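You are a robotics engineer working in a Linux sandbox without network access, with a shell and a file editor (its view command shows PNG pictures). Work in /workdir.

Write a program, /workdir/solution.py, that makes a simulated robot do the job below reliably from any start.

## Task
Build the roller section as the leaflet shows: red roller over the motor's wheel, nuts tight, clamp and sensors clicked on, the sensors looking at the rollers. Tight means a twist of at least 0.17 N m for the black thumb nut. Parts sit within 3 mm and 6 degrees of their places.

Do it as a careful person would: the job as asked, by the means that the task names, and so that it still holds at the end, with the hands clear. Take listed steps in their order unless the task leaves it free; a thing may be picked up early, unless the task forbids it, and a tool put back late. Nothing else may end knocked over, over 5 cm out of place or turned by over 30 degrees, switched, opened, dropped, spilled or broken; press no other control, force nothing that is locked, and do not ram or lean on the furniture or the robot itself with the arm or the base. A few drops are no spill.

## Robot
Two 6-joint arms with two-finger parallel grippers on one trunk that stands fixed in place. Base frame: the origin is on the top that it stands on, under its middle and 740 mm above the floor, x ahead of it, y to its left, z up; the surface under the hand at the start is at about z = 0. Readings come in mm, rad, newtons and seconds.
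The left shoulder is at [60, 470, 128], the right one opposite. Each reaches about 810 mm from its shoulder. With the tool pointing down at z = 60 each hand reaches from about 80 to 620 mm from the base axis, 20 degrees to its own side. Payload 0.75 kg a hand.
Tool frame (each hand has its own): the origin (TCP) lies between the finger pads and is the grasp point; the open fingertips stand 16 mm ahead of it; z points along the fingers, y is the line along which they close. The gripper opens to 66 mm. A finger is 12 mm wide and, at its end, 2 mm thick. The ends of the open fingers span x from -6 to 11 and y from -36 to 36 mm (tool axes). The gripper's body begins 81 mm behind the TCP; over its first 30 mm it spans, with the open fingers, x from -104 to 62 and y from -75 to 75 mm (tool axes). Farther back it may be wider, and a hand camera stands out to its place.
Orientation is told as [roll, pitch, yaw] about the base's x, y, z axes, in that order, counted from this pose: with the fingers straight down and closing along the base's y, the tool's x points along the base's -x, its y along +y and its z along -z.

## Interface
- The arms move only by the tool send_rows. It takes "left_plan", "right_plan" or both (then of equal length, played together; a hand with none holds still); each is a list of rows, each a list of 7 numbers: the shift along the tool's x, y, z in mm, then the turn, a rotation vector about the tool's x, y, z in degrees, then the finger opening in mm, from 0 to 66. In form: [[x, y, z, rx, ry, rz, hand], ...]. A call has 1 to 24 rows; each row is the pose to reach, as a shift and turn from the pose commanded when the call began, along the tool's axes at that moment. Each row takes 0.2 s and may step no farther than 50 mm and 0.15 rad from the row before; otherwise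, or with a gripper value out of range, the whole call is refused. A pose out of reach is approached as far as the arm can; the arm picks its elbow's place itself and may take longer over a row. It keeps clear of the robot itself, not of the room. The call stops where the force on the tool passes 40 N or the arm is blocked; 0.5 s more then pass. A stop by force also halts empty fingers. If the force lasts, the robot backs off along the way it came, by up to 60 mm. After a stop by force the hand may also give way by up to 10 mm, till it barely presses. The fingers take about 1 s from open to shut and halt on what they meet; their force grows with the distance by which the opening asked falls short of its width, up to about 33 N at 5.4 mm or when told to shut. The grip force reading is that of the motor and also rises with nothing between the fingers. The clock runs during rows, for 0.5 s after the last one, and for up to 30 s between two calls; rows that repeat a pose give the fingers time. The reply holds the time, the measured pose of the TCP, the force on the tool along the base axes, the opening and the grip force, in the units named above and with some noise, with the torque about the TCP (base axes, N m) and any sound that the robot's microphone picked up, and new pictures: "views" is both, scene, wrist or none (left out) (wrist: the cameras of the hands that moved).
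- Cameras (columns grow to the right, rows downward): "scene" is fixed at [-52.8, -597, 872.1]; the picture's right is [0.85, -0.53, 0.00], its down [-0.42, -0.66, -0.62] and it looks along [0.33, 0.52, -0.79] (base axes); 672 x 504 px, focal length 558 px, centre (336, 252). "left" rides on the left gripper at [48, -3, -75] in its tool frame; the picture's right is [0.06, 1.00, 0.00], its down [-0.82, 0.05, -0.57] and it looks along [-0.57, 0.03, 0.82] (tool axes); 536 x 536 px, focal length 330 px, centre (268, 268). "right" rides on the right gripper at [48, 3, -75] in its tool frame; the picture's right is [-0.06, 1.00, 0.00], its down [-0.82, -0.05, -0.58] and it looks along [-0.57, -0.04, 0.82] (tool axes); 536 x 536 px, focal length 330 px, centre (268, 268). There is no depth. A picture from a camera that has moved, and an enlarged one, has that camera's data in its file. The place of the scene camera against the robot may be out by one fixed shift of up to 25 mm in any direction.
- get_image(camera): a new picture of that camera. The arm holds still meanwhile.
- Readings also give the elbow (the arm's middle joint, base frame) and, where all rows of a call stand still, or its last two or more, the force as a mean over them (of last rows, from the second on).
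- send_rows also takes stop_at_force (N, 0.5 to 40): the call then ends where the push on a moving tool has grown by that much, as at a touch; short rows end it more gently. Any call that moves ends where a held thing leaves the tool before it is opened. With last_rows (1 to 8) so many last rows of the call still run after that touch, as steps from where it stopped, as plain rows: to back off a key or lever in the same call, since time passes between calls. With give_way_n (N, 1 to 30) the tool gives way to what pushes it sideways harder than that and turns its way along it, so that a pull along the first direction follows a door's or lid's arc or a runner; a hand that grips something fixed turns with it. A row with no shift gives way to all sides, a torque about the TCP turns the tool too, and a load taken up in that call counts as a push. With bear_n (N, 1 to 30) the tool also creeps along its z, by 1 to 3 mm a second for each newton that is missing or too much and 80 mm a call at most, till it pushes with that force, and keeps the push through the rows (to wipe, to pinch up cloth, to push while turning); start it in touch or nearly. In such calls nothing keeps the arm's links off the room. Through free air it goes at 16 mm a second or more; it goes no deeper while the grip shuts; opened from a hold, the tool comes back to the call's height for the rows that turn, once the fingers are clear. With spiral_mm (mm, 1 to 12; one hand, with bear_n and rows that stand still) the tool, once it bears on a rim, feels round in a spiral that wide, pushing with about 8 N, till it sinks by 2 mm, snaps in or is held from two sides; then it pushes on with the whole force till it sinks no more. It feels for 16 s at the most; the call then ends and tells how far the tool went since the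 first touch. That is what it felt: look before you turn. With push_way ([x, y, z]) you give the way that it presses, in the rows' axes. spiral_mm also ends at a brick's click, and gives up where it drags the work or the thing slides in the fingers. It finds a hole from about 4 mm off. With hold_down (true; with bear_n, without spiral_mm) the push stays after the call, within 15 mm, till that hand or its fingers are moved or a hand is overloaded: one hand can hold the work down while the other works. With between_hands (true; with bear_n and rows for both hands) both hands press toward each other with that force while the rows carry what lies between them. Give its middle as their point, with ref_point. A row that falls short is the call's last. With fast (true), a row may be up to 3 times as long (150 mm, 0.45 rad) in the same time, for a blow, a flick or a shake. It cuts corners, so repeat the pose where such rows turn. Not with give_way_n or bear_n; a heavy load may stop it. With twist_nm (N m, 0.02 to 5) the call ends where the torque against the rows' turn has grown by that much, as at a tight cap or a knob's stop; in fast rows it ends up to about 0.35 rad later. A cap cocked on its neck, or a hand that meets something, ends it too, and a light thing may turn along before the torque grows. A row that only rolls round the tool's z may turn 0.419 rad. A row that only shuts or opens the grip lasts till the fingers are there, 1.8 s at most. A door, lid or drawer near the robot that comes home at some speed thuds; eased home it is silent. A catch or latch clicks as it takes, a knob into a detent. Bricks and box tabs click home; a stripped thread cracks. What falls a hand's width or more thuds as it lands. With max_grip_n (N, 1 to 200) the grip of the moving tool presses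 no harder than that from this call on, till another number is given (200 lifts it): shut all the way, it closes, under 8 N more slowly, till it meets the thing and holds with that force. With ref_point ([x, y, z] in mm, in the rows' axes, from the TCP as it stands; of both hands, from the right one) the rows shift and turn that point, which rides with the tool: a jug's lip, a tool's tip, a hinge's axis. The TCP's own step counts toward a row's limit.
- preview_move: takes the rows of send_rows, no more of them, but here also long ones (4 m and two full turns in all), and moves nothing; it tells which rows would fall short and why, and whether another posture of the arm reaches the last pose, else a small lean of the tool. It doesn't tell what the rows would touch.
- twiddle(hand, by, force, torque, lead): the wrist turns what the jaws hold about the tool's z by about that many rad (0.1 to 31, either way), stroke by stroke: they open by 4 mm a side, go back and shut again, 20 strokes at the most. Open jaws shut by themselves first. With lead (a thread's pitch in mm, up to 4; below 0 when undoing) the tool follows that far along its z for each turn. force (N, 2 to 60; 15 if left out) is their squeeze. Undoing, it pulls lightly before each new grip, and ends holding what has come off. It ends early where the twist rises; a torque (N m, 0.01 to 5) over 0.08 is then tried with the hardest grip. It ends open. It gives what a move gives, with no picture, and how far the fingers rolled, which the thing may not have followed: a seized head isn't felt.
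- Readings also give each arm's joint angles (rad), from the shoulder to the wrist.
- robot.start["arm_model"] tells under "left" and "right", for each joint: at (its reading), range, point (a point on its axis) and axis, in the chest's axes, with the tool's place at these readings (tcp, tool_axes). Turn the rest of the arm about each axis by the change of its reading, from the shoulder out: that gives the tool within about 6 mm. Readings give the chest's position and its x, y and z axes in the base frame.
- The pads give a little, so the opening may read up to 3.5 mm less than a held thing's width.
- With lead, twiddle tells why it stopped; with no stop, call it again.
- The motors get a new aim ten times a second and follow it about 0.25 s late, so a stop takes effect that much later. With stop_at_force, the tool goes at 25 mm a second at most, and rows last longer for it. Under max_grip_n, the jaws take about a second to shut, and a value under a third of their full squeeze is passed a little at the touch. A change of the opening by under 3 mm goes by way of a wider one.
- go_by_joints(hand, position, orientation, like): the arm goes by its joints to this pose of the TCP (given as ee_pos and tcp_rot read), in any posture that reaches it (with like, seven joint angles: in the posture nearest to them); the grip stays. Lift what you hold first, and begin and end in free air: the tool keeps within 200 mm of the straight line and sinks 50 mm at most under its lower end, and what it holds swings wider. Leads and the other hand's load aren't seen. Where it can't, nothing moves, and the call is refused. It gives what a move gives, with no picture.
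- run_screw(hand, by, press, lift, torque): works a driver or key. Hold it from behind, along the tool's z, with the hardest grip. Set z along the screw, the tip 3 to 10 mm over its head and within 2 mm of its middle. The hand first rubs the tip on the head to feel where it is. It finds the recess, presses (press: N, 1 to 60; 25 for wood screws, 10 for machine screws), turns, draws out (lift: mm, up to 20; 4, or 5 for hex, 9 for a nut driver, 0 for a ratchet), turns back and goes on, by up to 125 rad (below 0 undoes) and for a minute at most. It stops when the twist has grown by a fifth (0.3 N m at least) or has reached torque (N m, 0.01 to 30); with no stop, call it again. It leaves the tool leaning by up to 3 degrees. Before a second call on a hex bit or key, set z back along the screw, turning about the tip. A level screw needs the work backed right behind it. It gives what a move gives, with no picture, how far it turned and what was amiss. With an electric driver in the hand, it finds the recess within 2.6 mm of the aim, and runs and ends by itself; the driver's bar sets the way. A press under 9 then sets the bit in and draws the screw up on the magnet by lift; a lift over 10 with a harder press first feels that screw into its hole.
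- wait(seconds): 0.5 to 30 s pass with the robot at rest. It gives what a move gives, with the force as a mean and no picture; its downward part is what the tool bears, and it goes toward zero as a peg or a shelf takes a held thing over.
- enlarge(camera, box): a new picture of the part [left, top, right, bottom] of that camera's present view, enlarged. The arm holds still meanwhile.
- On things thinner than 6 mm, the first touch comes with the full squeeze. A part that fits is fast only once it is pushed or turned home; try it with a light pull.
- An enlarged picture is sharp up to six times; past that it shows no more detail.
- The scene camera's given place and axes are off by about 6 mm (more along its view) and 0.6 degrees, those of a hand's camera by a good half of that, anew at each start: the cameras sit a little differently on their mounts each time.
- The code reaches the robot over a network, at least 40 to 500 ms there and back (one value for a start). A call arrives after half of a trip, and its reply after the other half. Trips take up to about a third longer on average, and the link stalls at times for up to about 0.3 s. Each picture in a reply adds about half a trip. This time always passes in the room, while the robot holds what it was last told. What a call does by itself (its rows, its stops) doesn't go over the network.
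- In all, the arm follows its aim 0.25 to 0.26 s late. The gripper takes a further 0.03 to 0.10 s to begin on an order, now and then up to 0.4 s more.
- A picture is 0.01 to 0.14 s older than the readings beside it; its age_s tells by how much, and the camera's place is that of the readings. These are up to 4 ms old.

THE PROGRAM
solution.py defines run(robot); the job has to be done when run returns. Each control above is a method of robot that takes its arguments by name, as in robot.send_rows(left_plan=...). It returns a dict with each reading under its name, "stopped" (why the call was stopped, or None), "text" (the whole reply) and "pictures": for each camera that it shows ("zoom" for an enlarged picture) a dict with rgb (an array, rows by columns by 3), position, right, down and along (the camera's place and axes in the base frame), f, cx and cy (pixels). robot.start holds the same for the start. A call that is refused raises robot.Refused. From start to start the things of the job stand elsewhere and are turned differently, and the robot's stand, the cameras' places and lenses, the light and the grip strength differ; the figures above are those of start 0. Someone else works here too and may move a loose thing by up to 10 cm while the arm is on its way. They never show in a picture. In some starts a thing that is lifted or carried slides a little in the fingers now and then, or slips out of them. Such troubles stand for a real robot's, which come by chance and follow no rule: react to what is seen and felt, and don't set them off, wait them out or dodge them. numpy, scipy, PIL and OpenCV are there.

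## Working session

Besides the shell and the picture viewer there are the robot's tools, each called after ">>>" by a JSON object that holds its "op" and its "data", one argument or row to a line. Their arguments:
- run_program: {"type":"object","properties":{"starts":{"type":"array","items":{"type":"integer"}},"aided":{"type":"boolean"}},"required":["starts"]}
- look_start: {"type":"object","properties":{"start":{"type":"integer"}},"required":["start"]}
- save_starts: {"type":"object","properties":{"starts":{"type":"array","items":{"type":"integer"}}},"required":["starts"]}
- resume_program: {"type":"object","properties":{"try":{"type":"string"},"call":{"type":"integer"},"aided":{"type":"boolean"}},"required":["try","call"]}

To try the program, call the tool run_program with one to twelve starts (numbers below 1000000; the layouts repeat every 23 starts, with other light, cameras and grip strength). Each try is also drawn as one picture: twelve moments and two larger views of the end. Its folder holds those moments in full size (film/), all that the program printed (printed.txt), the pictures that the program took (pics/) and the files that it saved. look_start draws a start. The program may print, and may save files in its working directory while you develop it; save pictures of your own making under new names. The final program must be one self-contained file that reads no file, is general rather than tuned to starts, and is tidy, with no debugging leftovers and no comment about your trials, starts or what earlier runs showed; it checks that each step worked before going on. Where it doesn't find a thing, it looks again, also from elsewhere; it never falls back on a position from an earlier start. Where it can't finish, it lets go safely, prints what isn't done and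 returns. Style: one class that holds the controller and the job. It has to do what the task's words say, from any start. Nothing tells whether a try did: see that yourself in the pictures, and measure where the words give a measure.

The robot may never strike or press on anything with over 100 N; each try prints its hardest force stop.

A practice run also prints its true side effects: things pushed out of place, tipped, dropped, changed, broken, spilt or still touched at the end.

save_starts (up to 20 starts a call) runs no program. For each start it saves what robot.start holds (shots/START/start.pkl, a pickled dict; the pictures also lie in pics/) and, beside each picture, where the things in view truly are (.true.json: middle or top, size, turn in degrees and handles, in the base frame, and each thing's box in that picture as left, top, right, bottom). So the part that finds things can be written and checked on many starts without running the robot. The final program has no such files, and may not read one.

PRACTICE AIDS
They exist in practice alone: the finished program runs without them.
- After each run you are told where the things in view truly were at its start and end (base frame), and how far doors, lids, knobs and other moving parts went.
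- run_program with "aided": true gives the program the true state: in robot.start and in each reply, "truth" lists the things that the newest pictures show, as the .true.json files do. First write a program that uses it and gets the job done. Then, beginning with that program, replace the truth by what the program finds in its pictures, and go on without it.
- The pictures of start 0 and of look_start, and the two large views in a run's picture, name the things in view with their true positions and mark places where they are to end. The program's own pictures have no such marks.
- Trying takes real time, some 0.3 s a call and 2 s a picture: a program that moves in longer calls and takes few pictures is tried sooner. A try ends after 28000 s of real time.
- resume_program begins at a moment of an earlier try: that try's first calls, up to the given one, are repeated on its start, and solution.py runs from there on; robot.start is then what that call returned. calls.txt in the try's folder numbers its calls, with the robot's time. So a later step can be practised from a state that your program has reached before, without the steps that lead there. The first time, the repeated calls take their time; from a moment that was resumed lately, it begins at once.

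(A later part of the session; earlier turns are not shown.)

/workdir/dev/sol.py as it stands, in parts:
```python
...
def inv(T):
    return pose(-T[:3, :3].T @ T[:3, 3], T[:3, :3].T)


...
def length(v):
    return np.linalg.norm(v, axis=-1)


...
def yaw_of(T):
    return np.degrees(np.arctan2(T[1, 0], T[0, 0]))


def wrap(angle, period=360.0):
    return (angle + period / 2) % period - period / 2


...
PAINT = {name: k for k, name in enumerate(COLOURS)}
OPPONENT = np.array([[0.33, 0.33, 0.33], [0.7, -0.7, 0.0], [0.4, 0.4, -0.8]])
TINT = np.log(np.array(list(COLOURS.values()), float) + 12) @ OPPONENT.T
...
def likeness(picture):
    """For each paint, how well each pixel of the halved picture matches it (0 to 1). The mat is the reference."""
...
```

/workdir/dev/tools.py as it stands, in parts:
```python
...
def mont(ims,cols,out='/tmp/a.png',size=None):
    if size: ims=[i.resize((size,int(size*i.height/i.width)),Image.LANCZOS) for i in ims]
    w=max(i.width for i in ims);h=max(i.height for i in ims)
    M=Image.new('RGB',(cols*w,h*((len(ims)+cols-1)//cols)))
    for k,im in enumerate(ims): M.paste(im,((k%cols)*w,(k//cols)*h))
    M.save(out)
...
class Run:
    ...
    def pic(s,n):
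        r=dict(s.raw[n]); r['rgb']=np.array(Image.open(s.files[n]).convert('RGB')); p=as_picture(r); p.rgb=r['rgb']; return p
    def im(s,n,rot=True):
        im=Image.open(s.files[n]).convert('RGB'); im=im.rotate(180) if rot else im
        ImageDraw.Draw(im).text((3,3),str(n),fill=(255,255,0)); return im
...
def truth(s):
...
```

```bash
cd /workdir/src; cat build.py hook.py experiments.py; cd ../dev; cat tools.py v.py dr.py plan_test.py; ls . ../runs
```

```text
import sys
parts=['a_geometry.py','ab_models.py','b_vision.py','bb_spot.py','c1_belief.py','c2_move.py','c3_find.py','c4_job.py']
import os
src=''.join(open('/workdir/src/'+p).read() for p in parts if os.path.exists('/workdir/src/'+p))
open('/workdir/dev/sol.py','w').write(src)
if len(sys.argv)>1:
    mode=sys.argv[1]
    if mode=='final': open('/workdir/solution.py','w').write(src)
    else: open('/workdir/solution.py','w').write("import os\nos.environ['OMP_NUM_THREADS']='1';os.environ['OPENBLAS_NUM_THREADS']='1'\n"+src+'\n\nDEV='+repr(sys.argv[2:])+'\n'+open('/workdir/src/hook.py').read())
import pickle, time, traceback, sys, copy
from PIL import Image
np.set_printoptions(suppress=True, linewidth=200, precision=2)
TRIES = 3; NUDGES = NUDGES[:9]
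LOG = dict(drive=[], meas=[], pics=[], calls=[])
_f = open('dev.txt', 'w')
def say(*a):
    print(*a, file=_f, flush=True)
def s6(v): return '[' + ' '.join('%.2f' % x for x in v[:3]) + ' | ' + ' '.join('%.2f' % x for x in np.degrees(v[3:])) + ']'
class Spy:
    def __init__(s, robot): s._r = robot; s.start = robot.start; s.Refused = robot.Refused; s.n = 0; s.t = 0; s.raw = []
    def __getattr__(s, name):
        f = getattr(s._r, name)
        def g(**k):
            s.n += 1
            r = f(**k)
            s.t = r.get('t', s.t)
            for p in r.get('pictures', {}).values(): s.raw.append({a: b for a, b in p.items() if a != 'rgb'}); s.raw[-1]['n'] = s.n
            LOG['calls'].append((s.n, name, k, {a: b for a, b in r.items() if a not in ('pictures', 'truth')}))
            t = r.get('text', '')
            extra = [l for l in t.split('\n') if l and 'joints allow' not in l and not l.startswith(('t:', 'left_', 'right_', 'chest', 'picture', 'Picture'))]
            if (r.get('stopped') or extra): say('   #%d %s:' % (s.n, name), r.get('stopped'), ' / '.join(extra)[:400])
            return r
        return g
class Dev(RollerSection):
    def look(s, arm):
        p = super().look(arm)
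        p.n = s.robot.n
        return p
    def measure(s, arm, pictures, node, *a, **k):
        f = super().measure(arm, pictures, node, *a, **k)
        name = 'fingers' if node is arm.tool else 'plate' if node is s.plate else node.name
        ns = [getattr(pictures, 'n', 0)]
        rec = dict(n=ns, side=arm.side, name=name, T=f.T, guess=f.T @ inv(step(f.move)), S=f.S, cov=f.cov, support=f.support, count=f.count, q=arm.q.copy(), width=arm.width,
                   camera=s.where(arm.camera), mount=arm.camera.T.copy(), held=arm.held.name if arm.held else None, taken=False, wide=np.any(f.more),
                   things=[(p.name, s.where(p), p.parent is s.plate, p is node) for p in s.parts if p.known], plate=s.where(s.plate))
        f.rec = rec; LOG['meas'].append(rec)
        say('   pic', ns, arm.side[0], name, 'sup %.2f n %d' % (f.support, f.count), 'move', s6(f.move), 'sd', s6(np.sqrt(np.diag(f.cov))), 'sw %.1f' % getattr(f, 'swell', 0), 'wide' if np.any(f.more) else '')
        return f
    def accept(s, f):
        f.rec['taken'] = True
        super().accept(f)
    def drive(s, arm, path, free=True):
        q0, drag = arm.q.copy(), arm.drag.copy()
        try: super().drive(arm, path, free)
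        finally: LOG['drive'].append(dict(n=s.robot.n, side=arm.side, q0=q0, path=np.array(path), q=arm.q.copy(), drag=drag, free=free, held=arm.held.name if arm.held else None))
    def servo(s, arm, goal, *a, **k):
        n, m0 = s.robot.n, between(s.where(arm.tool), goal)
        ok = super().servo(arm, goal, *a, **k)
        say('   #%d servo' % s.robot.n, s.robot.n - n, 'calls from', s6(m0), 'to', s6(between(s.where(arm.tool), goal)))
        return ok
    def mount(s, *a, **k):
        state = {a: b for a, b in vars(s).items() if a not in ('robot', 'reply')}
        pickle.dump(state, open('state_%d.pkl' % s.done, 'wb'))
        say('==== step', s.done, a[0], 'call', s.robot.n)
        super().mount(*a, **k)
    def set_fingers(s, arm, opening):
        super().set_fingers(arm, opening)
        if not (arm.held and arm.held.parent is s.plate): say('   #%d fingers' % s.robot.n, opening, '->', arm.width, s.reply[arm.side + '_finger_force'])
    def roll(s, arm, angle, force=0.0):
        t = super().roll(arm, angle, force)
        if angle > 0: say('   #%d roll %.2f twist %.2f' % (s.robot.n, angle, t), 'tool', s6(six(inv(s.where(s.plate)) @ s.where(arm.tool)))[:22], 'w', arm.width)
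        return t
    def sight(s, arm, guides):
        super().sight(arm, guides)
        say('   held in plate', s6(six(inv(s.where(s.plate)) @ s.where(arm.held))), 'F', s.reply[arm.side + '_ft_force'], 'w', arm.width)
    def pick(s, way):
        say('#%d t=%.0f cpu=%.0f pick' % (s.robot.n, s.robot.t, time.process_time()), way.arm.side, way.part.name, 'cost %.2f' % way.cost, s6(between(pose(turn=TOOL_DOWN), way.part.T @ way.turn @ way.grasp)))
        ok = super().pick(way)
        say('   picked', ok)
        return ok
def _wrap(name):
    f = getattr(RollerSection, name)
    def g(s, *a, **k):
        words = [getattr(x, 'side', None) or getattr(x, 'name', None) or (x if isinstance(x, (str, int, float)) else '') for x in a]
        say('#%d t=%.0f cpu=%.0f %s' % (s.robot.n, s.robot.t, time.process_time(), name), *words)
        try: return f(s, *a, **k)
        except RuntimeError as e:
            say('  !! %s: %s' % (name, e)); raise
    setattr(Dev, name, g)
for _n in ('find_plate', 'calibrate', 'survey', 'insert', 'set_down', 'release', 'press', 'tighten', 'inspect', 'search', 'relay', 'free_hands', 'dip', 'fetch', 'push_home'):
    if hasattr(RollerSection, _n): _wrap(_n)
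exec(open('/workdir/src/experiments.py').read())
def run(robot):
    spy = Spy(robot)
    if len(DEV) > 1 and DEV[1].endswith('.pkl'):
        job = Dev.__new__(Dev); vars(job).update(pickle.load(open(DEV.pop(1), 'rb'))); job.robot = spy
        for p in job.parts: p.kind = KINDS[p.name]
        job.plate.kind = PLATE; job.reply = robot.start
    else: job = Dev(spy)
    try:
        globals()[DEV[0]](job, *DEV[1:]) if DEV else job.build()
    except Exception:
        say(traceback.format_exc()); print(traceback.format_exc()[-300:])
    finally:
        for a in job.arms: say(a.side, 'errors', np.degrees(a.wrist.errors[:6]), a.wrist.errors[6:12] * 100, np.degrees(a.wrist.errors[12:]), 'mount', s6(six(inv(a.mount) @ a.camera.T)), 'drag', (a.drag.T * 1000).round(1).tolist())
        say('plate', s6(six(job.plate.T)))
        for p in job.parts: say(p.name, p.known, s6(six(job.where(p))), 'mounted ' + s6(six(inv(p.seat) @ p.T)) if p.seat is not None else '')
        say('calls', spy.n, 't', spy.t, 'cpu', time.process_time())
        LOG['raw'] = spy.raw; LOG['chains'] = {a.side: vars(a.chain) for a in job.arms}; LOG['mounts'] = {a.side: a.mount for a in job.arms}
        pickle.dump(LOG, open('log.pkl', 'wb'))
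def steps(job, *which):
    if not job.plate.known: job.prepare()
    for k in [k for w in which for k in range(int(w.split('-')[0]), int(w.split('-')[-1]) + 1)]:
        job.done = k
        name, seat, carriers = STEPS[k]
        if any(p.seat is None for p in job.parts if p.name in carriers): continue
        try: job.mount(*STEPS[k]); print(k, end=' ')
        except RuntimeError as e:
            say('FAILED', k, e); print('[%d %s]' % (k, e), end=' ')
    job.free_hands()
    job.done += 1
    pickle.dump({a: b for a, b in vars(job).items() if a not in ('robot', 'reply')}, open('state_%d.pkl' % job.done, 'wb'))
def nutprobe(job):
    name, seat, _ = STEPS[4]
    arm = job.fetch(name, job.seat_pose(KINDS[name], seat, []))
    part = arm.held
    job.insert(arm, seat, [])
    def rep(tag):
        r = job.reply
        say(tag, 'nut', s6(six(inv(job.where(job.plate)) @ job.where(part))), 'q7 %.3f' % arm.q[ROLL], 'aim7 %.3f' % backward(arm.chain, arm.aim, arm.q)[ROLL], 'F', r[arm.side + '_ft_force'], 'M', r[arm.side + '_wrist_torque'], 'w', arm.width)
    rep('start')
    job.press(arm, 4); rep('pressed'); job.sight(arm, [])
    for d in ((6, 0), (-6, 0), (0, 6), (0, -6)):
        c = job.aim_for(arm, arm.q); T = forward(arm.chain, c)[0]
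        job.send(arm, [backward(arm.chain, pose((*d, 0)) @ T, c)] * 2); rep('side %s' % (d,))
        job.send(arm, [c] * 2); rep('back')
    job.sight(arm, [])
    down = -4 * forward(arm.chain, arm.q)[1][2] * 1e-3 / STIFFNESS
    c = job.aim_for(arm, arm.q, np.eye(6)[SHOULDER]) + down
    job.send(arm, [c] * 2); rep('bearing')
    for k in range(1, 9):
        job.send(arm, [c + np.eye(6)[ROLL] * 0.4 * k]); rep('turn')
    job.sight(arm, [])
    job.press(arm, -3); rep('pulled'); job.sight(arm, [])
def nut2(job, step_no='4'):
    name, seat, _ = STEPS[int(step_no)]
    arm = job.fetch(name, job.seat_pose(KINDS[name], seat, []))
    part = arm.held
    job.insert(arm, seat, [])
    E = np.eye(6)
    way = -np.sign(forward(arm.chain, arm.q)[1][5, ROLL])
    lag = lambda: way * (backward(arm.chain, arm.aim, arm.q)[ROLL] - arm.q[ROLL] + arm.drag[ROLL, 0]) * STIFFNESS[ROLL]
    def rep(tag):
        r = job.reply
        say(tag, '#%d' % job.robot.n, 'tool', s6(between(job.where(job.plate) @ seat @ pose(turn=TOOL_DOWN), job.where(arm.tool))), 'lag %.3f' % lag(), 'M', r[arm.side + '_wrist_torque'][2], 'w', arm.width, r[arm.side + '_finger_force'])
    job.press(arm, 4)
    job.sight(arm, [])
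    grasp = min(part.kind.grasps, key=lambda g: length(six(g @ part.T)))
    start = lambda h: job.where(job.plate) @ seat @ flat(0, 0, h, 45) @ grasp
    job.attach(part, job.plate); arm.held = None
    middle = arm.q[ROLL]
    def turn(to, force):
        down = -force * forward(arm.chain, arm.q)[1][2] * 1e-3 / STIFFNESS
        c = job.aim_for(arm, arm.q, E[SHOULDER] * (force > 0)) + down
        end = c + E[ROLL] * (to - arm.q[ROLL])
        job.send(arm, [c, end, end])
    for k in range(36):
        turn(middle + way * np.pi / 4, 3 if k < 6 else 0.01); rep('turn %d' % k)
        if lag() > 0.12: break
        job.send(arm, [job.aim_for(arm, arm.q)])
        job.set_fingers(arm, 32)
        if k % 3 == 0:
            pic = job.look(arm); job.observe(arm, pic, job.plate)
            job.restart(part, job.plate, seat @ flat(0, 0, part.T[2, 3] - 5.5, -45), spread((0.3, 0.3, 1.5), (0.5, 0.5, 8)))
            job.observe(arm, pic, part, 0.4); say('nut z', part.T[2, 3])
        job.move(arm, start(max(0, part.T[2, 3] - 7.5))); rep('  back')
        arm.opening = 0.0
        job.read(job.robot.send_rows(**{arm.side + "_plan": [[0, 0, 0, 0, 0, 0, 0]]}, max_grip_n=12))
    job.send(arm, [job.aim_for(arm, arm.q)] * 2); rep('relaxed')
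    job.set_fingers(arm, 32)
    pic = job.look(arm); job.observe(arm, pic, job.plate)
    job.restart(part, job.plate, seat @ flat(0, 0, part.T[2, 3] - 5.5, -45), spread((0.3, 0.3, 1.5), (0.5, 0.5, 8)))
    job.observe(arm, pic, part, 0.4); say('nut z', part.T[2, 3])
    job.move(arm, start(0)); arm.opening = 0.0
    job.read(job.robot.send_rows(**{arm.side + "_plan": [[0, 0, 0, 0, 0, 0, 0]]}, max_grip_n=200)); rep('hard')
    c = job.aim_for(arm, arm.q)
    for k in range(1, 30):
        job.send(arm, [c + E[ROLL] * way * 0.02 * k] * 2); rep('tight %d q7 %.3f' % (k, arm.q[ROLL]))
    job.send(arm, [job.aim_for(arm, arm.q)] * 2); rep('relaxed')
    job.set_fingers(arm, 34)
    job.move(arm, raised(job.where(arm.tool), 30), pace=10)
    job.look(arm)
def zone(job):
    arm = job.arms[1]
    job.jump(arm, job.joints_for(arm, flat(290, -380, 150) @ pose(turn=TOOL_DOWN)))
    row = lambda T: [float(v) for v in six(inv(arm.aim) @ T) * np.r_[1, 1, 1, [180 / np.pi] * 3]] + [50.0]
    base = np.array([60, -470, 0.]); out = []; first = True
    for az in (10, 60):
      u = np.array([np.cos(np.radians(az)), np.sin(np.radians(az)), 0])
      for tilt in (0, 15, 30):
        for yaw in (0, 45, 90, -45, -90, 135, 160):
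          for z in (25, 90):
            Ts = [pose(base + u * r + UP * z, rot(np.cross(UP, u) * np.radians(tilt)) @ rot(UP * np.radians(az + yaw)) @ TOOL_DOWN) for r in range(230, 95, -10)]
            r = job.robot._r.preview_move(right_plan=[row(T) for T in Ts])
            if first: say({k: v for k, v in r.items() if k != 'pictures'}); first = False
            out.append((az, tilt, yaw, z, r['text'], [job.joints_for(arm, T) for T in Ts]))
    pickle.dump(out, open('zone.pkl', 'wb'))
import os; os.environ['OMP_NUM_THREADS']='1'; os.environ['OPENBLAS_NUM_THREADS']='1'
from sol import *
import pickle,time,glob,json,sys
from PIL import Image, ImageDraw
np.set_printoptions(suppress=True,linewidth=200,precision=2)
def overlay(pic,items,others=(),scale=1,rot=True,text=None):
    im=Image.fromarray(np.clip(pic.soft,0,255).astype(np.uint8)).resize(tuple(int(x) for x in pic.size*scale),Image.BICUBIC); d=ImageDraw.Draw(im)
    for k,(m,T) in enumerate(items):
        e=visible_edges(pic,m,T,list(others)+[it for j,it in enumerate(items) if j!=k],gap=4)
        for u,v in e.uv*scale: d.rectangle([u-.5,v-.5,u+.5,v+.5],fill=[(255,255,0),(0,255,255),(255,128,0)][k%3])
    if rot: im=im.rotate(180)
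    if text: ImageDraw.Draw(im).text((3,3),text,fill=(255,255,255))
    return im
def mont(ims,cols,out='/tmp/a.png',size=None):
    if size: ims=[i.resize((size,int(size*i.height/i.width)),Image.LANCZOS) for i in ims]
    w=max(i.width for i in ims);h=max(i.height for i in ims)
    M=Image.new('RGB',(cols*w,h*((len(ims)+cols-1)//cols)))
    for k,im in enumerate(ims): M.paste(im,((k%cols)*w,(k//cols)*h))
    M.save(out)
def readT(r,h): return pose(r[h+'_ee_pos'],Rotation.from_euler('xyz',r[h+'_tcp_rot']).as_matrix()@TOOL_DOWN)
def start(s): return pickle.load(open(f'/workdir/shots/{s}/start.pkl','rb'))

class Run:
    def __init__(s, name):
        s.dir='/workdir/runs/'+name; s.log=pickle.load(open(s.dir+'/log.pkl','rb'))
        files=sorted(f for f in glob.glob(s.dir+'/pics/*.png') if not os.path.basename(f).startswith('000'))
        s.raw={r['n']:r for r in s.log['raw']}
        s.files=dict(zip(sorted(s.raw),files)); s.meas=s.log['meas']
        if len(files)!=len(s.raw): print('mismatch',len(files),len(s.raw))
    def pic(s,n):
        r=dict(s.raw[n]); r['rgb']=np.array(Image.open(s.files[n]).convert('RGB')); p=as_picture(r); p.rgb=r['rgb']; return p
    def im(s,n,rot=True):
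        im=Image.open(s.files[n]).convert('RGB'); im=im.rotate(180) if rot else im
        ImageDraw.Draw(im).text((3,3),str(n),fill=(255,255,0)); return im
NAMES={'gear motor':'motor','pink side frame':'pink frame','green side frame':'green frame','red drive roller':'red roller','steel roller':'steel roller','guide rail':'rail','end stop':'stop','motor clamp':'clamp','black thumb nut':'nut','end sensor':'sensor'}
def truth(s):
    T={}
    for f in glob.glob(f'/workdir/shots/{s%23}/pics/*.true.json'):
        for t in json.load(open(f))['things']: T[(t['name'],tuple(t['centre']))]=t
    out=[]
    for t in T.values():
        if t['name'] not in NAMES: continue
        n=NAMES[t['name']]; k=KINDS[n]; c=k.model.corners; mid=(c.min(0)+c.max(0))/2
        out.append((n,flat(t['centre'][0],t['centre'][1],k.rest,t['yaw'])@pose((-mid[0],-mid[1],0))))
    return out
def show(r,n,names=None,scale=1,last=True):
    """overlay of accepted (or last) fits in picture n"""
    p=r.pic(n); ms={}
    for m in r.meas:
        if m['n'][0]==n and m['name']!='fingers' and (names is None or m['name'] in names):
            key=(m['name'],tuple((m['guess'][:3,3]/20).round()))
            if m['taken'] or key not in ms or not ms[key]['taken']: ms[key]=m
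    ms=list(ms.values())
    if not ms: return r.im(n)
    items=[((PLATE if m['name']=='plate' else KINDS[m['name']]).model,m['T']) for m in ms]
    m=ms[0]; view=inv(m['camera'])
    oth=[(fingers(round(m['width']*2)/2),inv(m['mount']))]+[(KINDS[a].model,view@T) for a,T,mo,me in m['things'] if not any(length((view@T)[:3,3]-x['guess'][:3,3])<12 for x in ms)]
    return overlay(p,items,oth,scale,text=str(n)+' '+' '.join('%s %.2f'%(m['name'],m['support']) for m in ms))
"""v.py RUN cols scale n n ... [box=l,t,r,b] [raw] [names=a,b]"""
from tools import *
r=Run(sys.argv[1]); cols=int(sys.argv[2]); sc=float(sys.argv[3])
opt=dict(a.split('=') for a in sys.argv[4:] if '=' in a); ims=[]
for a in sys.argv[4:]:
    if '=' in a: continue
    raw=a.endswith('r'); n=int(a.rstrip('r')); n=min(r.files,key=lambda k:abs(k-n))
    if raw: im=Image.open(r.files[n]).convert('RGB').rotate(180).resize((int(536*sc),)*2,Image.BICUBIC)
    else: im=show(r,n,opt['names'].split(',') if 'names' in opt else None,max(1,int(sc))).resize((int(536*sc),)*2,Image.BICUBIC)
    if 'box' in opt: im=im.crop([int(float(x)*sc) for x in opt['box'].split(',')])
    if 'gain' in opt: im=im.point(lambda v:int(255*(v/255)**float(opt['gain'])))
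    ImageDraw.Draw(im).text((3,13),str(n),fill=(255,255,0)); ims.append(im)
mont(ims,cols)
from tools import *
r=Run(sys.argv[1]); a,b=int(sys.argv[2]),int(sys.argv[3]); np.set_printoptions(precision=1,floatmode='fixed',sign=' ')
f=lambda v:' '.join('%5.1f'%x if abs(x)>1e-6 else '    .' for x in v*1000)
for d in r.log['drive']:
    if a<=d['n']<=b: print(d['n'],'want',f(d['path'][-1]-d['q0']),' got',f(d['q']-d['q0']),' centre',f(d['drag'][:,0]),' fr',f(FRICTION+d['drag'][:,1]))
print(d['q'])
from tools import *
class R: pass
for s in [int(a) for a in sys.argv[1:]]:
    r=R(); r.start=start(s); job=RollerSection(r)
    job.plate.known=True; job.plate.T=flat(308,40,13,-90)
    for n,T in truth(s):
        p=[p for p in job.parts if p.name==n and not p.known][0]; job.lay(p,T)
    for name,seat,car in STEPS:
        if not job.loose(name): continue
        t0=time.time(); S=job.plate.T@seat
        ways=job.ways(job.loose(name),S,job.arms); txt=''
        if ways:
            w=ways[0]; T=w.part.T@w.turn@w.grasp; U=S@w.grasp
            txt='%s cost %.1f pick tilt %.0f q %s place tilt %.0f q %s'%(w.arm.side,w.cost,np.degrees(np.arccos(-T[2,2]-1e-9)),job.reaches(w.arm,T)[[1,2,5]],np.degrees(np.arccos(-U[2,2]-1e-9)),job.reaches(w.arm,U)[[1,2,5]])
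        if not ways or ways[0].cost>8:
            c,w2,sp=job.relay(job.loose(name),S); txt+=' RELAY %.1f %s'%(c,None if sp is None else (sp[:2,3],round(yaw_of(sp))))
            if not ways: w=w2
        print(s,name,txt,'%.1fs'%(time.time()-t0))
        if w: w.part.parent=job.plate; w.part.T=seat
.:
__pycache__
bundle.py
col.py
cols.pkl
det.py
det2.py
det3.py
dr.py
dump.py
ex.py
fit_007_start0.pkl
fit_007_start3.pkl
fit_007_start8.pkl
kin.py
label.py
labels.pkl
leaf.py
mods.py
mods2.py
mont.py
old_c_job.py
plan_test.py
plateT.pkl
sol.py
t1.py
t10.py
t11.py
t12.py
t13.py
t2.py
t20.py
t21.py
t22.py
t23.py
t24.py
t3.py
t30.py
t31.py
t32.py
t4.py
t5.py
t6.py
t7.py
t8.py
t9.py
tools.py
util.py
v.py
vis.py

../runs:
002_start1
004_start0
005_start0
006_start0
007_start0
007_start3
007_start8
008_start0
008_start3
009_start0
009_start3
010_start1
010_start10
010_start2
010_start4
010_start5
010_start6
010_start7
010_start9
011_start0
011_start1
012_start0
013_start0
014_start0
014_start2
014_start3
014_start4
015_start2
016_start2
017_start0
017_start11
017_start12
017_start13
017_start3
017_start8
018_start0
```

View /workdir/start0/pics/000_scene.png

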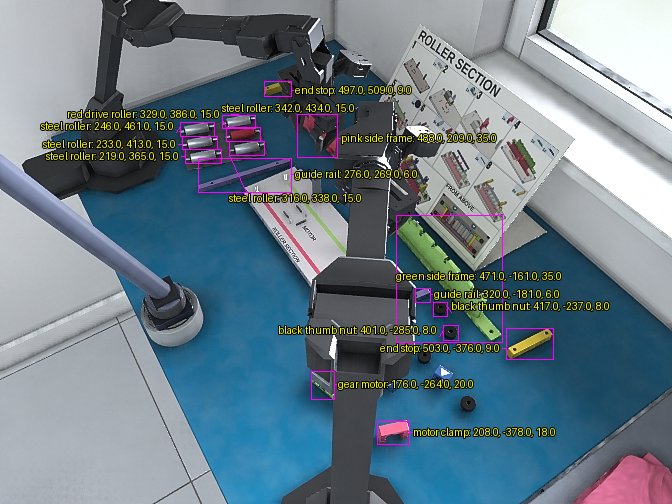

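```bash
cd /workdir/dev; python v.py 017_start3 4 0.75 54r 56r 58r 60r 72r 74r 76r 78r; grep -n "==== step\|FAILED\|!!" ../runs/017_start3/dev.txt | head -80
```

```text
68:==== step 0 motor call 98
223:  !! insert: the motor doesn't go onto its seat
378:  !! insert: the motor doesn't go onto its seat
522:  !! insert: the motor doesn't go onto its seat
523:FAILED 0 the motor doesn't go onto its seat
524:==== step 1 clamp call 517
588:==== step 2 green frame call 571
633:==== step 3 pink frame call 622
696:==== step 4 nut call 699
781:==== step 5 nut call 871
869:==== step 6 nut call 1042
970:==== step 7 nut call 1237
1069:  !! inspect: the nut doesn't sit right
1070:FAILED 7 the nut doesn't sit right
1071:==== step 8 steel roller call 1429
1127:==== step 9 steel roller call 1514
1135:  !! fetch: no steel roller is found
1144:  !! fetch: no steel roller is found
1155:  !! fetch: no steel roller is found
1156:FAILED 9 no steel roller is found
1157:==== step 10 steel roller call 1677
1168:  !! fetch: no steel roller is found
1177:  !! fetch: no steel roller is found
1262:==== step 11 steel roller call 1881
1271:  !! fetch: no steel roller is found
1280:  !! fetch: no steel roller is found
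1290:  !! fetch: no steel roller is found
1291:FAILED 11 no steel roller is found
1292:==== step 12 steel roller call 2044
1302:  !! fetch: no steel roller is found
1310:  !! fetch: no steel roller is found
1320:  !! fetch: no steel roller is found
1321:FAILED 12 no steel roller is found
1322:==== step 13 red roller call 2206
1369:==== step 14 rail call 2235
1450:==== step 15 rail call 2299
1563:==== step 16 stop call 2395
1609:==== step 17 stop call 2428
1656:==== step 18 sensor call 2463
1696:==== step 19 sensor call 2490
```

View /tmp/a.png

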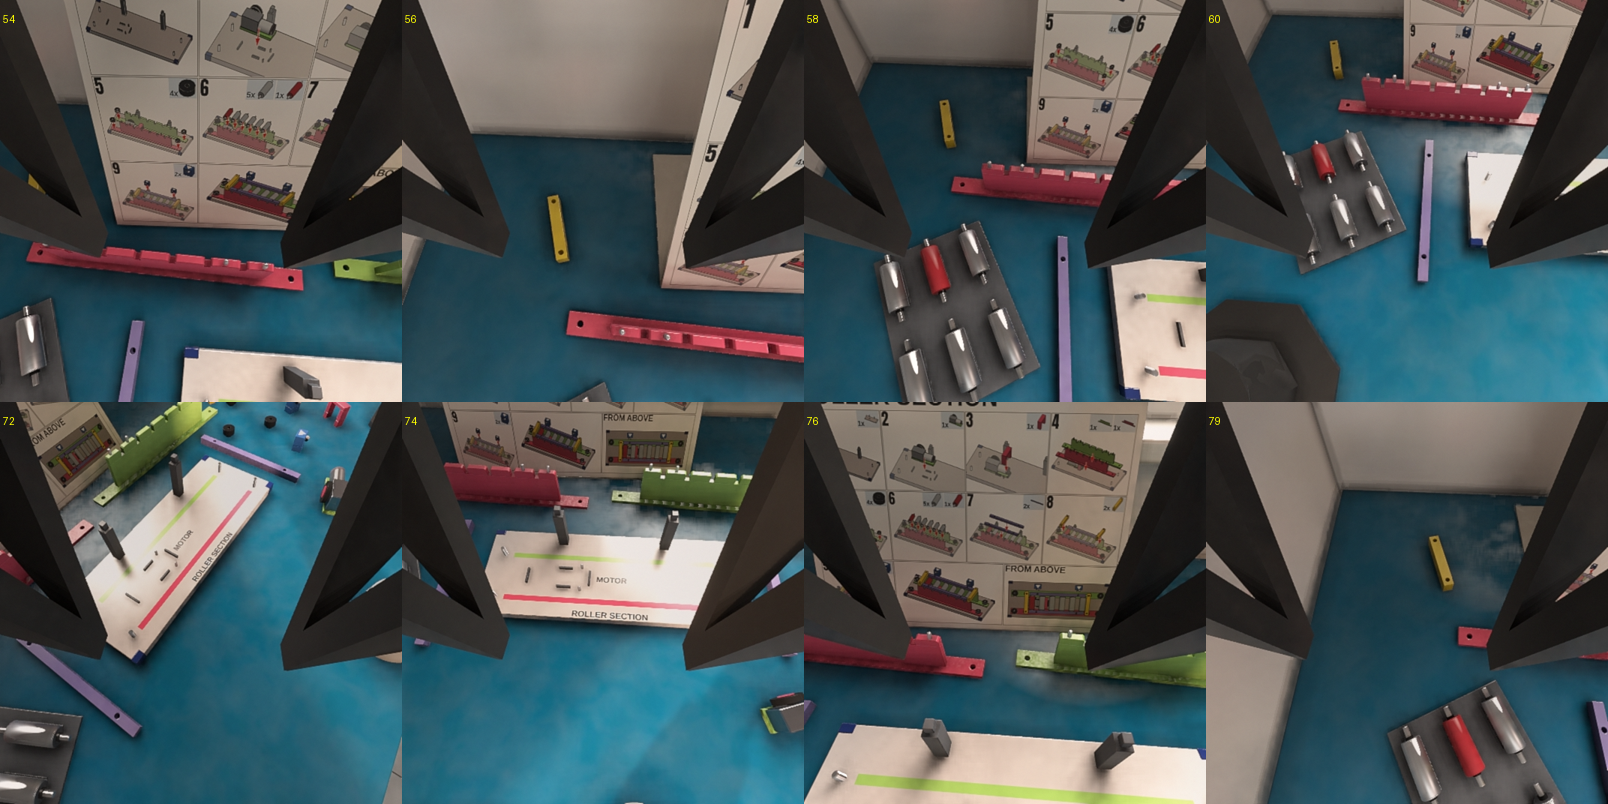

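```bash
cd /workdir/dev; sed -n 20,68p ../runs/017_start3/dev.txt | cut -c1-170; cat det3.py; cat t32.py
```

```text
   pic [31] r plate sup 0.97 n 581 move [-0.52 0.17 0.04 | 0.03 -0.09 -0.07] sd [0.13 0.07 0.28 | 0.16 0.11 0.04] sw -0.1 
   pic [33] r plate sup 0.98 n 786 move [-0.00 -0.56 -0.10 | -0.05 -0.02 0.20] sd [0.16 0.06 0.20 | 0.14 0.07 0.04] sw 0.1 
   pic [35] r fingers sup 0.89 n 183 move [0.02 0.01 -0.06 | -0.01 0.01 -0.00] sd [0.05 0.04 0.25 | 0.06 0.07 0.06] sw 0.2 
   pic [35] r plate sup 0.97 n 615 move [-0.33 0.50 0.58 | 0.04 0.08 -0.22] sd [0.14 0.10 0.23 | 0.11 0.08 0.05] sw 0.6 
   pic [38] r plate sup 0.97 n 514 move [0.62 -0.04 -0.15 | -0.04 -0.06 -0.14] sd [0.16 0.11 0.29 | 0.14 0.11 0.06] sw -0.0 
   pic [40] r plate sup 0.97 n 371 move [0.19 -0.13 0.03 | 0.07 -0.00 -0.02] sd [0.10 0.12 0.26 | 0.09 0.09 0.06] sw 0.2 
   pic [43] r plate sup 0.96 n 770 move [0.24 0.34 -0.28 | 0.04 -0.11 -0.06] sd [0.15 0.04 0.17 | 0.13 0.08 0.03] sw 0.3 
#43 t=111 cpu=13 survey
#43 t=111 cpu=13 search  
   pic [45] r green frame sup 0.92 n 190 move [-4.15 1.27 -1.42 | -0.07 -0.01 -0.56] sd [0.20 0.18 0.42 | 0.17 0.16 0.07] sw 1.0 
   pic [45] r stop sup 0.37 n 30 move [-3.53 -5.73 0.35 | -0.04 0.01 -0.42] sd [0.51 1.10 1.00 | 0.24 0.25 0.50] sw -0.0 
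   pic [45] r steel roller sup 0.02 n 36 move [-3.34 3.41 -0.77 | 0.02 0.02 2.25] sd [0.70 1.43 2.02 | 0.26 0.26 1.43] sw -0.0 
   pic [45] r nut sup 0.88 n 22 move [-0.29 -0.18 -0.09 | -0.00 -0.00 -0.55] sd [0.14 0.18 0.77 | 0.26 0.26 3.36] sw -0.1 
   pic [45] r nut sup 0.87 n 21 move [0.08 -0.57 -0.14 | -0.00 0.02 1.55] sd [0.26 0.41 0.82 | 0.25 0.26 4.40] sw -0.6 
   pic [45] r nut sup 0.84 n 21 move [-0.30 -0.42 -0.07 | -0.01 0.00 -0.24] sd [0.17 0.68 0.91 | 0.25 0.26 4.51] sw -0.4 
   pic [47] r stop sup 0.74 n 66 move [-0.68 0.20 0.09 | 0.02 -0.14 2.52] sd [0.22 0.21 0.74 | 0.26 0.25 0.19] sw 0.2 
   pic [47] r red roller sup 0.23 n 28 move [-2.55 -0.33 1.61 | -0.03 0.05 1.93] sd [1.20 0.61 1.77 | 0.27 0.26 0.59] sw 0.1 
   pic [47] r clamp sup 0.06 n 29 move [-3.93 1.55 0.15 | -0.03 0.00 1.19] sd [0.52 0.55 0.95 | 0.25 0.26 0.54] sw -0.2 
   pic [49] r sensor sup 0.82 n 43 move [0.53 0.08 -0.37 | 0.15 -0.01 -0.63] sd [0.23 0.18 0.94 | 0.24 0.24 0.55] sw -0.6 
   pic [49] r sensor sup 0.70 n 35 move [-0.55 -0.06 -0.18 | 0.06 0.01 -0.28] sd [0.21 0.18 0.91 | 0.28 0.27 0.79] sw -0.5 
   pic [49] r motor sup 0.05 n 62 move [-2.53 -2.33 0.41 | -0.04 0.05 2.74] sd [0.90 0.48 1.07 | 0.28 0.26 1.01] sw 0.2 
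   pic [49] r motor sup 0.31 n 69 move [-0.08 -0.02 0.10 | -0.01 -0.01 7.10] sd [0.47 0.75 1.05 | 0.26 0.28 0.43] sw 0.8 
   pic [49] r steel roller sup 0.14 n 30 move [1.62 -1.28 0.54 | -0.02 -0.02 1.12] sd [0.87 1.86 2.01 | 0.27 0.28 1.73] sw 0.1 
   pic [49] r steel roller sup 0.32 n 47 move [1.16 -3.42 0.71 | -0.03 0.00 -0.35] sd [1.41 0.54 1.95 | 0.28 0.26 0.56] sw 1.2 
   pic [49] r nut sup 0.89 n 25 move [0.14 -0.35 -0.22 | -0.01 0.05 -3.97] sd [0.16 0.18 0.95 | 0.27 0.28 2.63] sw -0.3 
   pic [51] r rail sup 0.83 n 80 move [1.63 1.85 -1.52 | 0.02 -0.24 -0.73] sd [0.45 0.30 0.90 | 0.27 0.24 0.11] sw 0.5 
   pic [51] r clamp sup 0.91 n 31 move [-0.17 0.09 -0.12 | 0.09 -0.01 -1.34] sd [0.24 0.41 1.05 | 0.24 0.26 0.34] sw 0.4 
   pic [51] r motor sup 0.85 n 98 move [1.58 -0.68 -0.23 | 0.00 0.17 2.76] sd [0.26 0.12 0.76 | 0.24 0.23 0.19] sw -0.4 
#51 t=139 cpu=29 search  
   pic [54] l pink frame sup 0.94 n 167 move [3.55 1.47 -1.57 | 0.03 -0.04 0.03] sd [0.21 0.14 0.48 | 0.16 0.15 0.06] sw 0.6 
   pic [54] l red roller sup 0.40 n 30 move [-5.70 4.96 0.94 | 0.05 0.09 7.25] sd [1.05 0.37 2.07 | 0.26 0.27 0.64] sw 0.0 
   pic [56] l stop sup 0.75 n 54 move [0.05 -0.19 0.21 | -0.05 -0.06 -2.35] sd [0.14 0.30 0.79 | 0.26 0.26 0.21] sw -0.9 
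   pic [58] l rail sup 0.94 n 94 move [-1.15 0.27 -0.04 | 0.11 0.08 2.02] sd [0.43 0.20 0.90 | 0.26 0.27 0.10] sw -3.1 
   pic [58] l red roller sup 0.87 n 37 move [0.25 0.92 -1.35 | 0.03 0.01 -2.86] sd [0.33 0.51 1.64 | 0.27 0.27 0.25] sw -1.0 
   pic [60] l steel roller sup 0.26 n 21 move [-1.43 -1.78 0.80 | -0.04 -0.00 5.35] sd [0.87 2.03 1.95 | 0.28 0.26 0.72] sw -0.2 
#60 t=174 cpu=38 search  
   pic [64] l steel roller sup 0.26 n 26 move [-1.80 -2.95 0.57 | -0.03 0.01 6.91] sd [0.63 1.41 2.01 | 0.27 0.29 0.73] sw 0.3 
   pic [72] l steel roller sup 0.10 n 14 move [5.81 2.61 -0.03 | 0.00 -0.04 2.84] sd [1.07 2.75 2.11 | 0.28 0.27 0.81] sw -0.4 
   pic [72] l steel roller sup 0.15 n 16 move [7.22 1.15 0.16 | 0.00 -0.05 -0.25] sd [0.65 2.70 2.00 | 0.28 0.27 1.11] sw -0.1 
   pic [74] l steel roller sup 0.27 n 27 move [-0.54 0.30 -0.14 | 0.02 0.01 -3.76] sd [1.91 1.41 1.96 | 0.26 0.26 1.11] sw -0.0 
   pic [76] l steel roller sup 0.11 n 16 move [1.81 -1.62 0.35 | -0.02 -0.02 2.22] sd [1.52 0.83 2.02 | 0.27 0.27 1.96] sw -0.1 
   pic [84] r steel roller sup 0.01 n 26 move [-3.85 -3.30 0.13 | -0.03 0.03 -0.16] sd [1.38 1.92 2.18 | 0.29 0.29 2.64] sw 0.0 
   pic [88] r steel roller sup 0.10 n 33 move [3.97 -3.21 -0.13 | -0.01 -0.02 1.77] sd [1.29 1.86 1.98 | 0.27 0.27 0.97] sw 0.1 
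   pic [93] r steel roller sup 0.31 n 22 move [1.91 -0.79 0.80 | 0.00 -0.03 -4.36] sd [1.93 0.89 1.95 | 0.26 0.26 1.08] sw 0.0 
   pic [93] r steel roller sup 0.25 n 20 move [1.04 0.44 0.07 | -0.00 -0.01 1.25] sd [0.36 2.29 1.94 | 0.26 0.26 0.78] sw 0.4 
   pic [93] r steel roller sup 0.02 n 15 move [-1.44 0.53 0.21 | 0.00 0.01 0.23] sd [1.82 2.05 1.99 | 0.26 0.26 3.91] sw -0.0 
   pic [95] r steel roller sup 0.21 n 29 move [-2.36 -3.01 0.98 | -0.05 0.04 -2.28] sd [1.78 1.11 1.89 | 0.27 0.27 1.81] sw -0.2 
   pic [98] r steel roller sup 0.33 n 49 move [11.78 -0.36 -0.96 | -0.02 -0.09 0.11] sd [0.56 2.30 2.08 | 0.28 0.27 0.38] sw -0.0 
==== step 0 motor call 98
from tools import *
O=pickle.load(open('/tmp/d1.pkl','rb'))+pickle.load(open('/tmp/d2.pkl','rb'))
R={}
def crop(o,half=None):
    r=R.get(o['s']) or Run('010_start%d'%o['s']); R[o['s']]=r
    p=r.pic(o['n']); m=KINDS[o['name']].model; uv=project(p,put(o['T'],m.corners)); c=(uv.min(0)+uv.max(0))/2; h=np.ptp(uv,axis=0).max()/2+10
    k=max(1,int(70/h)); im=overlay(p,[(m,o['T'])],scale=k,rot=False).crop(tuple(int(k*x) for x in np.r_[c-h,c+h])).resize((130,130)).rotate(180)
    ImageDraw.Draw(im).text((2,2),'%s %.2f %.2f'%(o['name'][:6],o['score'],o['sup']),fill=(255,255,255)); return im
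sel=[o for o in O if o['sight']>0.8 and not o['ok'] and o['sup']>0.42 and o['name'] in('sensor','steel roller','red roller','motor')]
sel.sort(key=lambda o:(o['name'],-o['sup']))
print(len(sel)); mont([crop(o) for o in sel[:120]],15)
from tools import *
def collect(kind,runs,cond):
    data=[]
    for name in runs:
        r=Run(name); seen=set()
        for m in r.meas:
            W=m['camera']@m['T']
            if m['name']==kind and m['taken'] and cond(W,m) and m['n'][0] not in seen:
                seen.add(m['n'][0]); data.append((r.pic(m['n'][0]),m,name))
    return data
def score(M,data):
    out=[]
    for p,m,name in data:
        W=m['camera']@m['T']; W=flat(W[0,3],W[1,3],0,yaw_of(W)); T=inv(m['camera'])@W
        f=fit(p,M,T,spread((2,2,2),(0.1,0.1,4)),[(fingers(round(m['width']*2)/2),inv(m['mount']))])
        out.append((f.support,f.swell,(m['camera']@f.T)[2,3]))
    out=np.array(out); return out.mean(0),out.std(0)
if __name__=='__main__':
  data=collect('nut',('016_start2','014_start0','014_start4','014_start2','015_start2'),lambda W,m:abs(W[2,3])<2 and m['T'][2,3]<175 and m['count']>22)
  def nut(R,H,B,hr,ro):
    angles = np.radians(np.arange(12) * 30 + 15)
    return shape([prism("black", R * np.c_[np.cos(angles), np.sin(angles)], B, H, 2, ro), rod("black", (0, 0, 0), (0, 0, B), 7)]+([hole(0,0,H,hr,'bore')] if hr else []))
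  for a in [(12.4,15,4,3.4,.6),(12.4,15,4,3.6,.6),(12.4,15,4,3.2,.6),(12.2,15,4,3.4,.6),(12.4,15,4,3.4,1.0),(12.4,16,5,3.4,.6),(12.3,15,4,3.4,.3)]: print(a,*score(nut(*a),data))
  data=collect('sensor',('014_start0','014_start4','014_start2'),lambda W,m:abs(W[2,3])<2 and m['T'][2,3]<190 and m['count']>70)
  print(len(data))
  def sensor(z,y,x,ro,tri=8,ty=6,H=28):
    return shape([box("blue", -13, 13, -9, 9, 0, H, 0.8), prism("white", [(-tri, ty), (0, -ty), (tri, ty)], H-.1, H+.03),
            rod("black", (-x, -9, z), (-x, -y, z), 2.5, ro), rod("steel", (x, -9, z), (x, -y, z), 2.5, ro)])
  for a in [(19,15,4.5,1.5),(22,14.5,4.3,2),(22,15.5,4.3,2),(21,15,4.3,2),(23,15.5,4.3,2),(22,15,4,2),(22,15,4.5,2),(22,15,4.3,1),(22,15,4.3,2,8.3,6.2)]: print(a,*score(sensor(*a),data))
```

```bash
cd /workdir/dev; cat > t40.py <<'E'
from tools import *
r=Run('017_start3'); ims=[]
for n in (58,60):
    p=r.pic(n); L=likeness(p)
    tint = np.log(cv2.resize(p.soft, None, fx=0.5, fy=0.5, interpolation=cv2.INTER_AREA) + 12) @ OPPONENT.T
    teal = length((tint - TINT[PAINT["mat"]])[..., 1:]) < 0.25
    print(n,np.median(tint[teal],0)-TINT[0], teal.mean())
    ims+= [r.im(n)]+[Image.fromarray((L[PAINT[k]]*255).astype(np.uint8)).resize((536,536)).rotate(180).convert('RGB') for k in ('steel','tray')]
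mont(ims,3)
p=r.pic(58); im=p.rgb[::-1,::-1]
print(im[375,108:135].tolist()); print(im[450,120:140].tolist(), im[500,470:474].tolist())
print(TINT[[PAINT[k] for k in ('steel','tray','plate','mat')]])
E
python t40.py
```

```text
58 [-0.19  0.03  0.05] 0.25221374470928937
60 [ 0.19 -0.06 -0.  ] 0.29673925150367564
[[95, 90, 86], [94, 88, 84], [97, 90, 86], [100, 93, 89], [101, 94, 89], [101, 94, 89], [103, 96, 91], [104, 97, 93], [103, 95, 91], [108, 100, 95], [172, 164, 158], [248, 241, 235], [255, 252, 246], [254, 249, 243], [255, 250, 245], [255, 252, 246], [242, 233, 228], [133, 121, 116], [84, 69, 65], [91, 73, 69], [88, 68, 65], [78, 59, 57], [68, 50, 49], [85, 70, 69], [83, 72, 72], [46, 39, 39], [50, 45, 44]]
[[78, 75, 74], [78, 74, 73], [76, 73, 71], [76, 73, 71], [76, 73, 72], [76, 72, 72], [75, 72, 71], [74, 71, 70], [75, 72, 71], [74, 72, 70], [73, 70, 68], [71, 68, 67], [71, 67, 67], [68, 64, 64], [68, 65, 64], [68, 65, 64], [68, 65, 63], [68, 65, 63], [65, 62, 61], [65, 62, 60]] [[141, 131, 123], [161, 146, 135], [226, 205, 191], [249, 214, 200]]
[[ 4.99 -0.01 -0.02]
 [ 4.24  0.   -0.02]
 [ 5.24  0.02  0.03]
 [ 4.34 -0.49 -0.44]]
```

View /tmp/a.png

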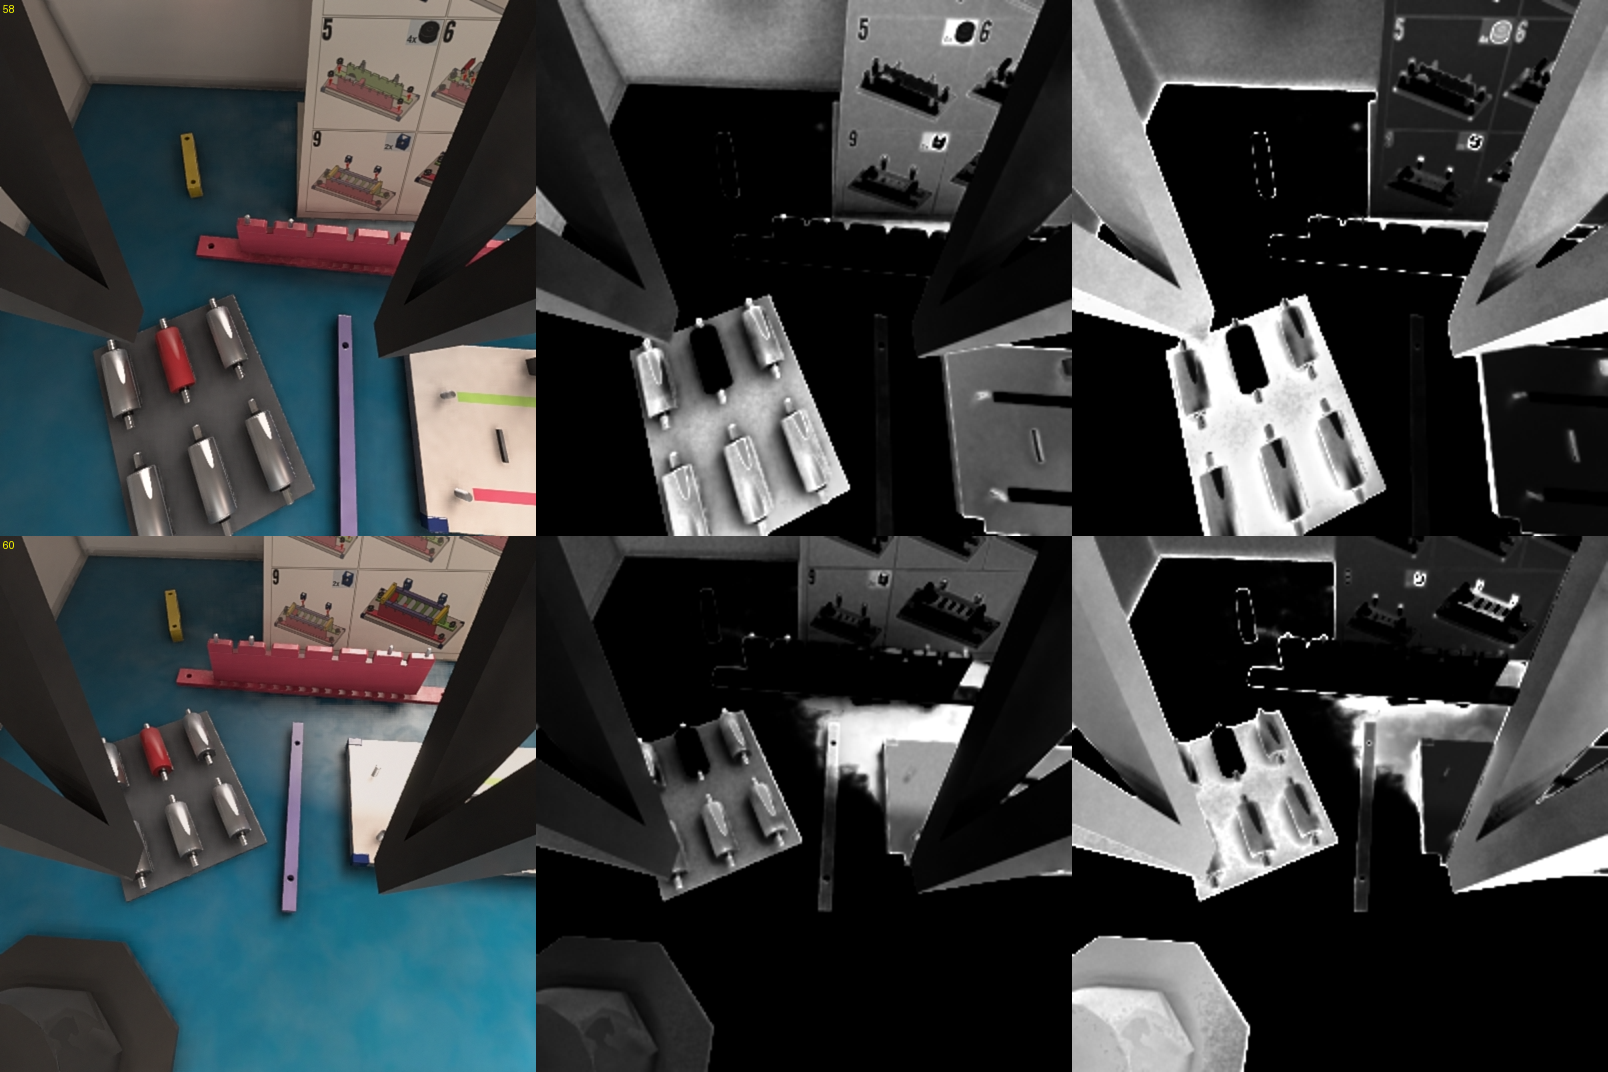

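```bash
cd /workdir/dev; cat det2.py; cat > t41.py <<'E'
from tools import *
for s in range(23):
    R=[(n,T) for n,T in truth(s) if 'roller' in n]
    red=[T for n,T in R if n=='red roller']
    if not red: print(s,'no red',len(R)); continue
    print(s,[tuple((inv(red[0])@T)[:2,3].round().astype(int).tolist())+(round(wrap(yaw_of(inv(red[0])@T),180)),) for n,T in R if n!='red roller'])
E
python t41.py
```

```text
from tools import *
O=pickle.load(open('/tmp/d1.pkl','rb'))+pickle.load(open('/tmp/d2.pkl','rb'))
for name in KINDS:
    for ok in (True,False):
        x=np.array([(o['score'],o['sup'],o['count']) for o in O if o['name']==name and o['ok']==ok and o['sight']>0.8]).reshape(-1,3)
        if len(x): print('%12s'%name,ok,len(x),'score',np.percentile(x[:,0],[0,10,50,90,100]),'sup',np.percentile(x[:,1],[0,10,50,90,100]),'n',np.percentile(x[:,2],[0,10,50]))
0 [(-51, -100, 0), (-1, -100, 0), (49, -101, 0), (-50, 0, 0), (50, 0, 0)]
1 [(-51, -100, 0), (0, -100, 0), (49, -100, 0), (-49, 1, 0), (50, 0, 0)]
2 [(-50, -99, 0), (1, -100, 0), (51, -100, 0), (-50, 0, 0), (50, 1, 0)]
3 [(-51, -100, 0), (-1, -100, 0), (50, -100, 0), (-50, 0, 0), (50, 0, 0)]
4 [(-50, -100, 0), (0, -101, 0), (50, -100, 0), (-50, -1, 0), (49, 0, 0)]
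5 [(-50, -100, 0), (0, -99, 0), (50, -100, 0), (-50, 0, 0), (50, 1, 0)]
6 [(-50, -100, 0), (0, -100, 0), (50, -100, 0), (-50, 0, 0), (50, 0, 0)]
7 [(-50, -100, 0), (0, -100, 0), (50, -100, 0), (-50, 0, 0), (51, 0, 0)]
8 [(-50, -100, 0), (0, -100, 0), (51, -100, 0), (-50, 0, 0), (50, 0, 0)]
9 [(-49, -101, 0), (0, -100, 0), (51, -100, 0), (-50, -1, 0), (50, 0, 0)]
10 no red 5
11 [(-51, -99, 0), (0, -100, 0), (50, -100, 0), (-50, 1, 0), (50, -1, 0)]
12 [(-49, -100, 0), (0, -100, 0), (50, -100, 0), (-50, 0, 0), (51, 0, 0)]
13 [(-50, -100, 0), (-1, -101, 0), (-51, 0, 0), (50, 0, 0)]
14 [(-51, -100, 0), (-1, -99, 0), (49, -100, 0), (-50, 1, 0), (50, -1, 0)]
15 [(-51, -100, 0), (-1, -100, 0), (49, -99, 0), (-51, 1, 0), (50, 0, 0)]
16 [(-51, -100, 0), (-1, -100, 0), (49, -100, 0), (-50, 0, 0), (49, 0, 0)]
17 [(-50, -100, 0), (0, -101, 0), (50, -100, 0), (-51, 0, 0), (49, 0, 0)]
18 [(-49, -102, 0), (1, -101, 0), (51, -100, 0), (-50, -1, 0), (50, -1, 0)]
19 [(-50, -100, 0), (1, -100, 0), (51, -99, 0), (-51, -1, 0), (49, 0, 0)]
20 [(-51, -100, 0), (-1, -100, 0), (49, -100, 0), (-51, 0, 0), (50, -1, 0)]
21 [(-50, -100, 0), (0, -100, 0), (50, -100, 0), (49, 0, 0)]
22 [(-49, -100, 0), (1, -100, 0), (51, -100, 0), (-50, 1, 0), (50, 0, 0)]
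```

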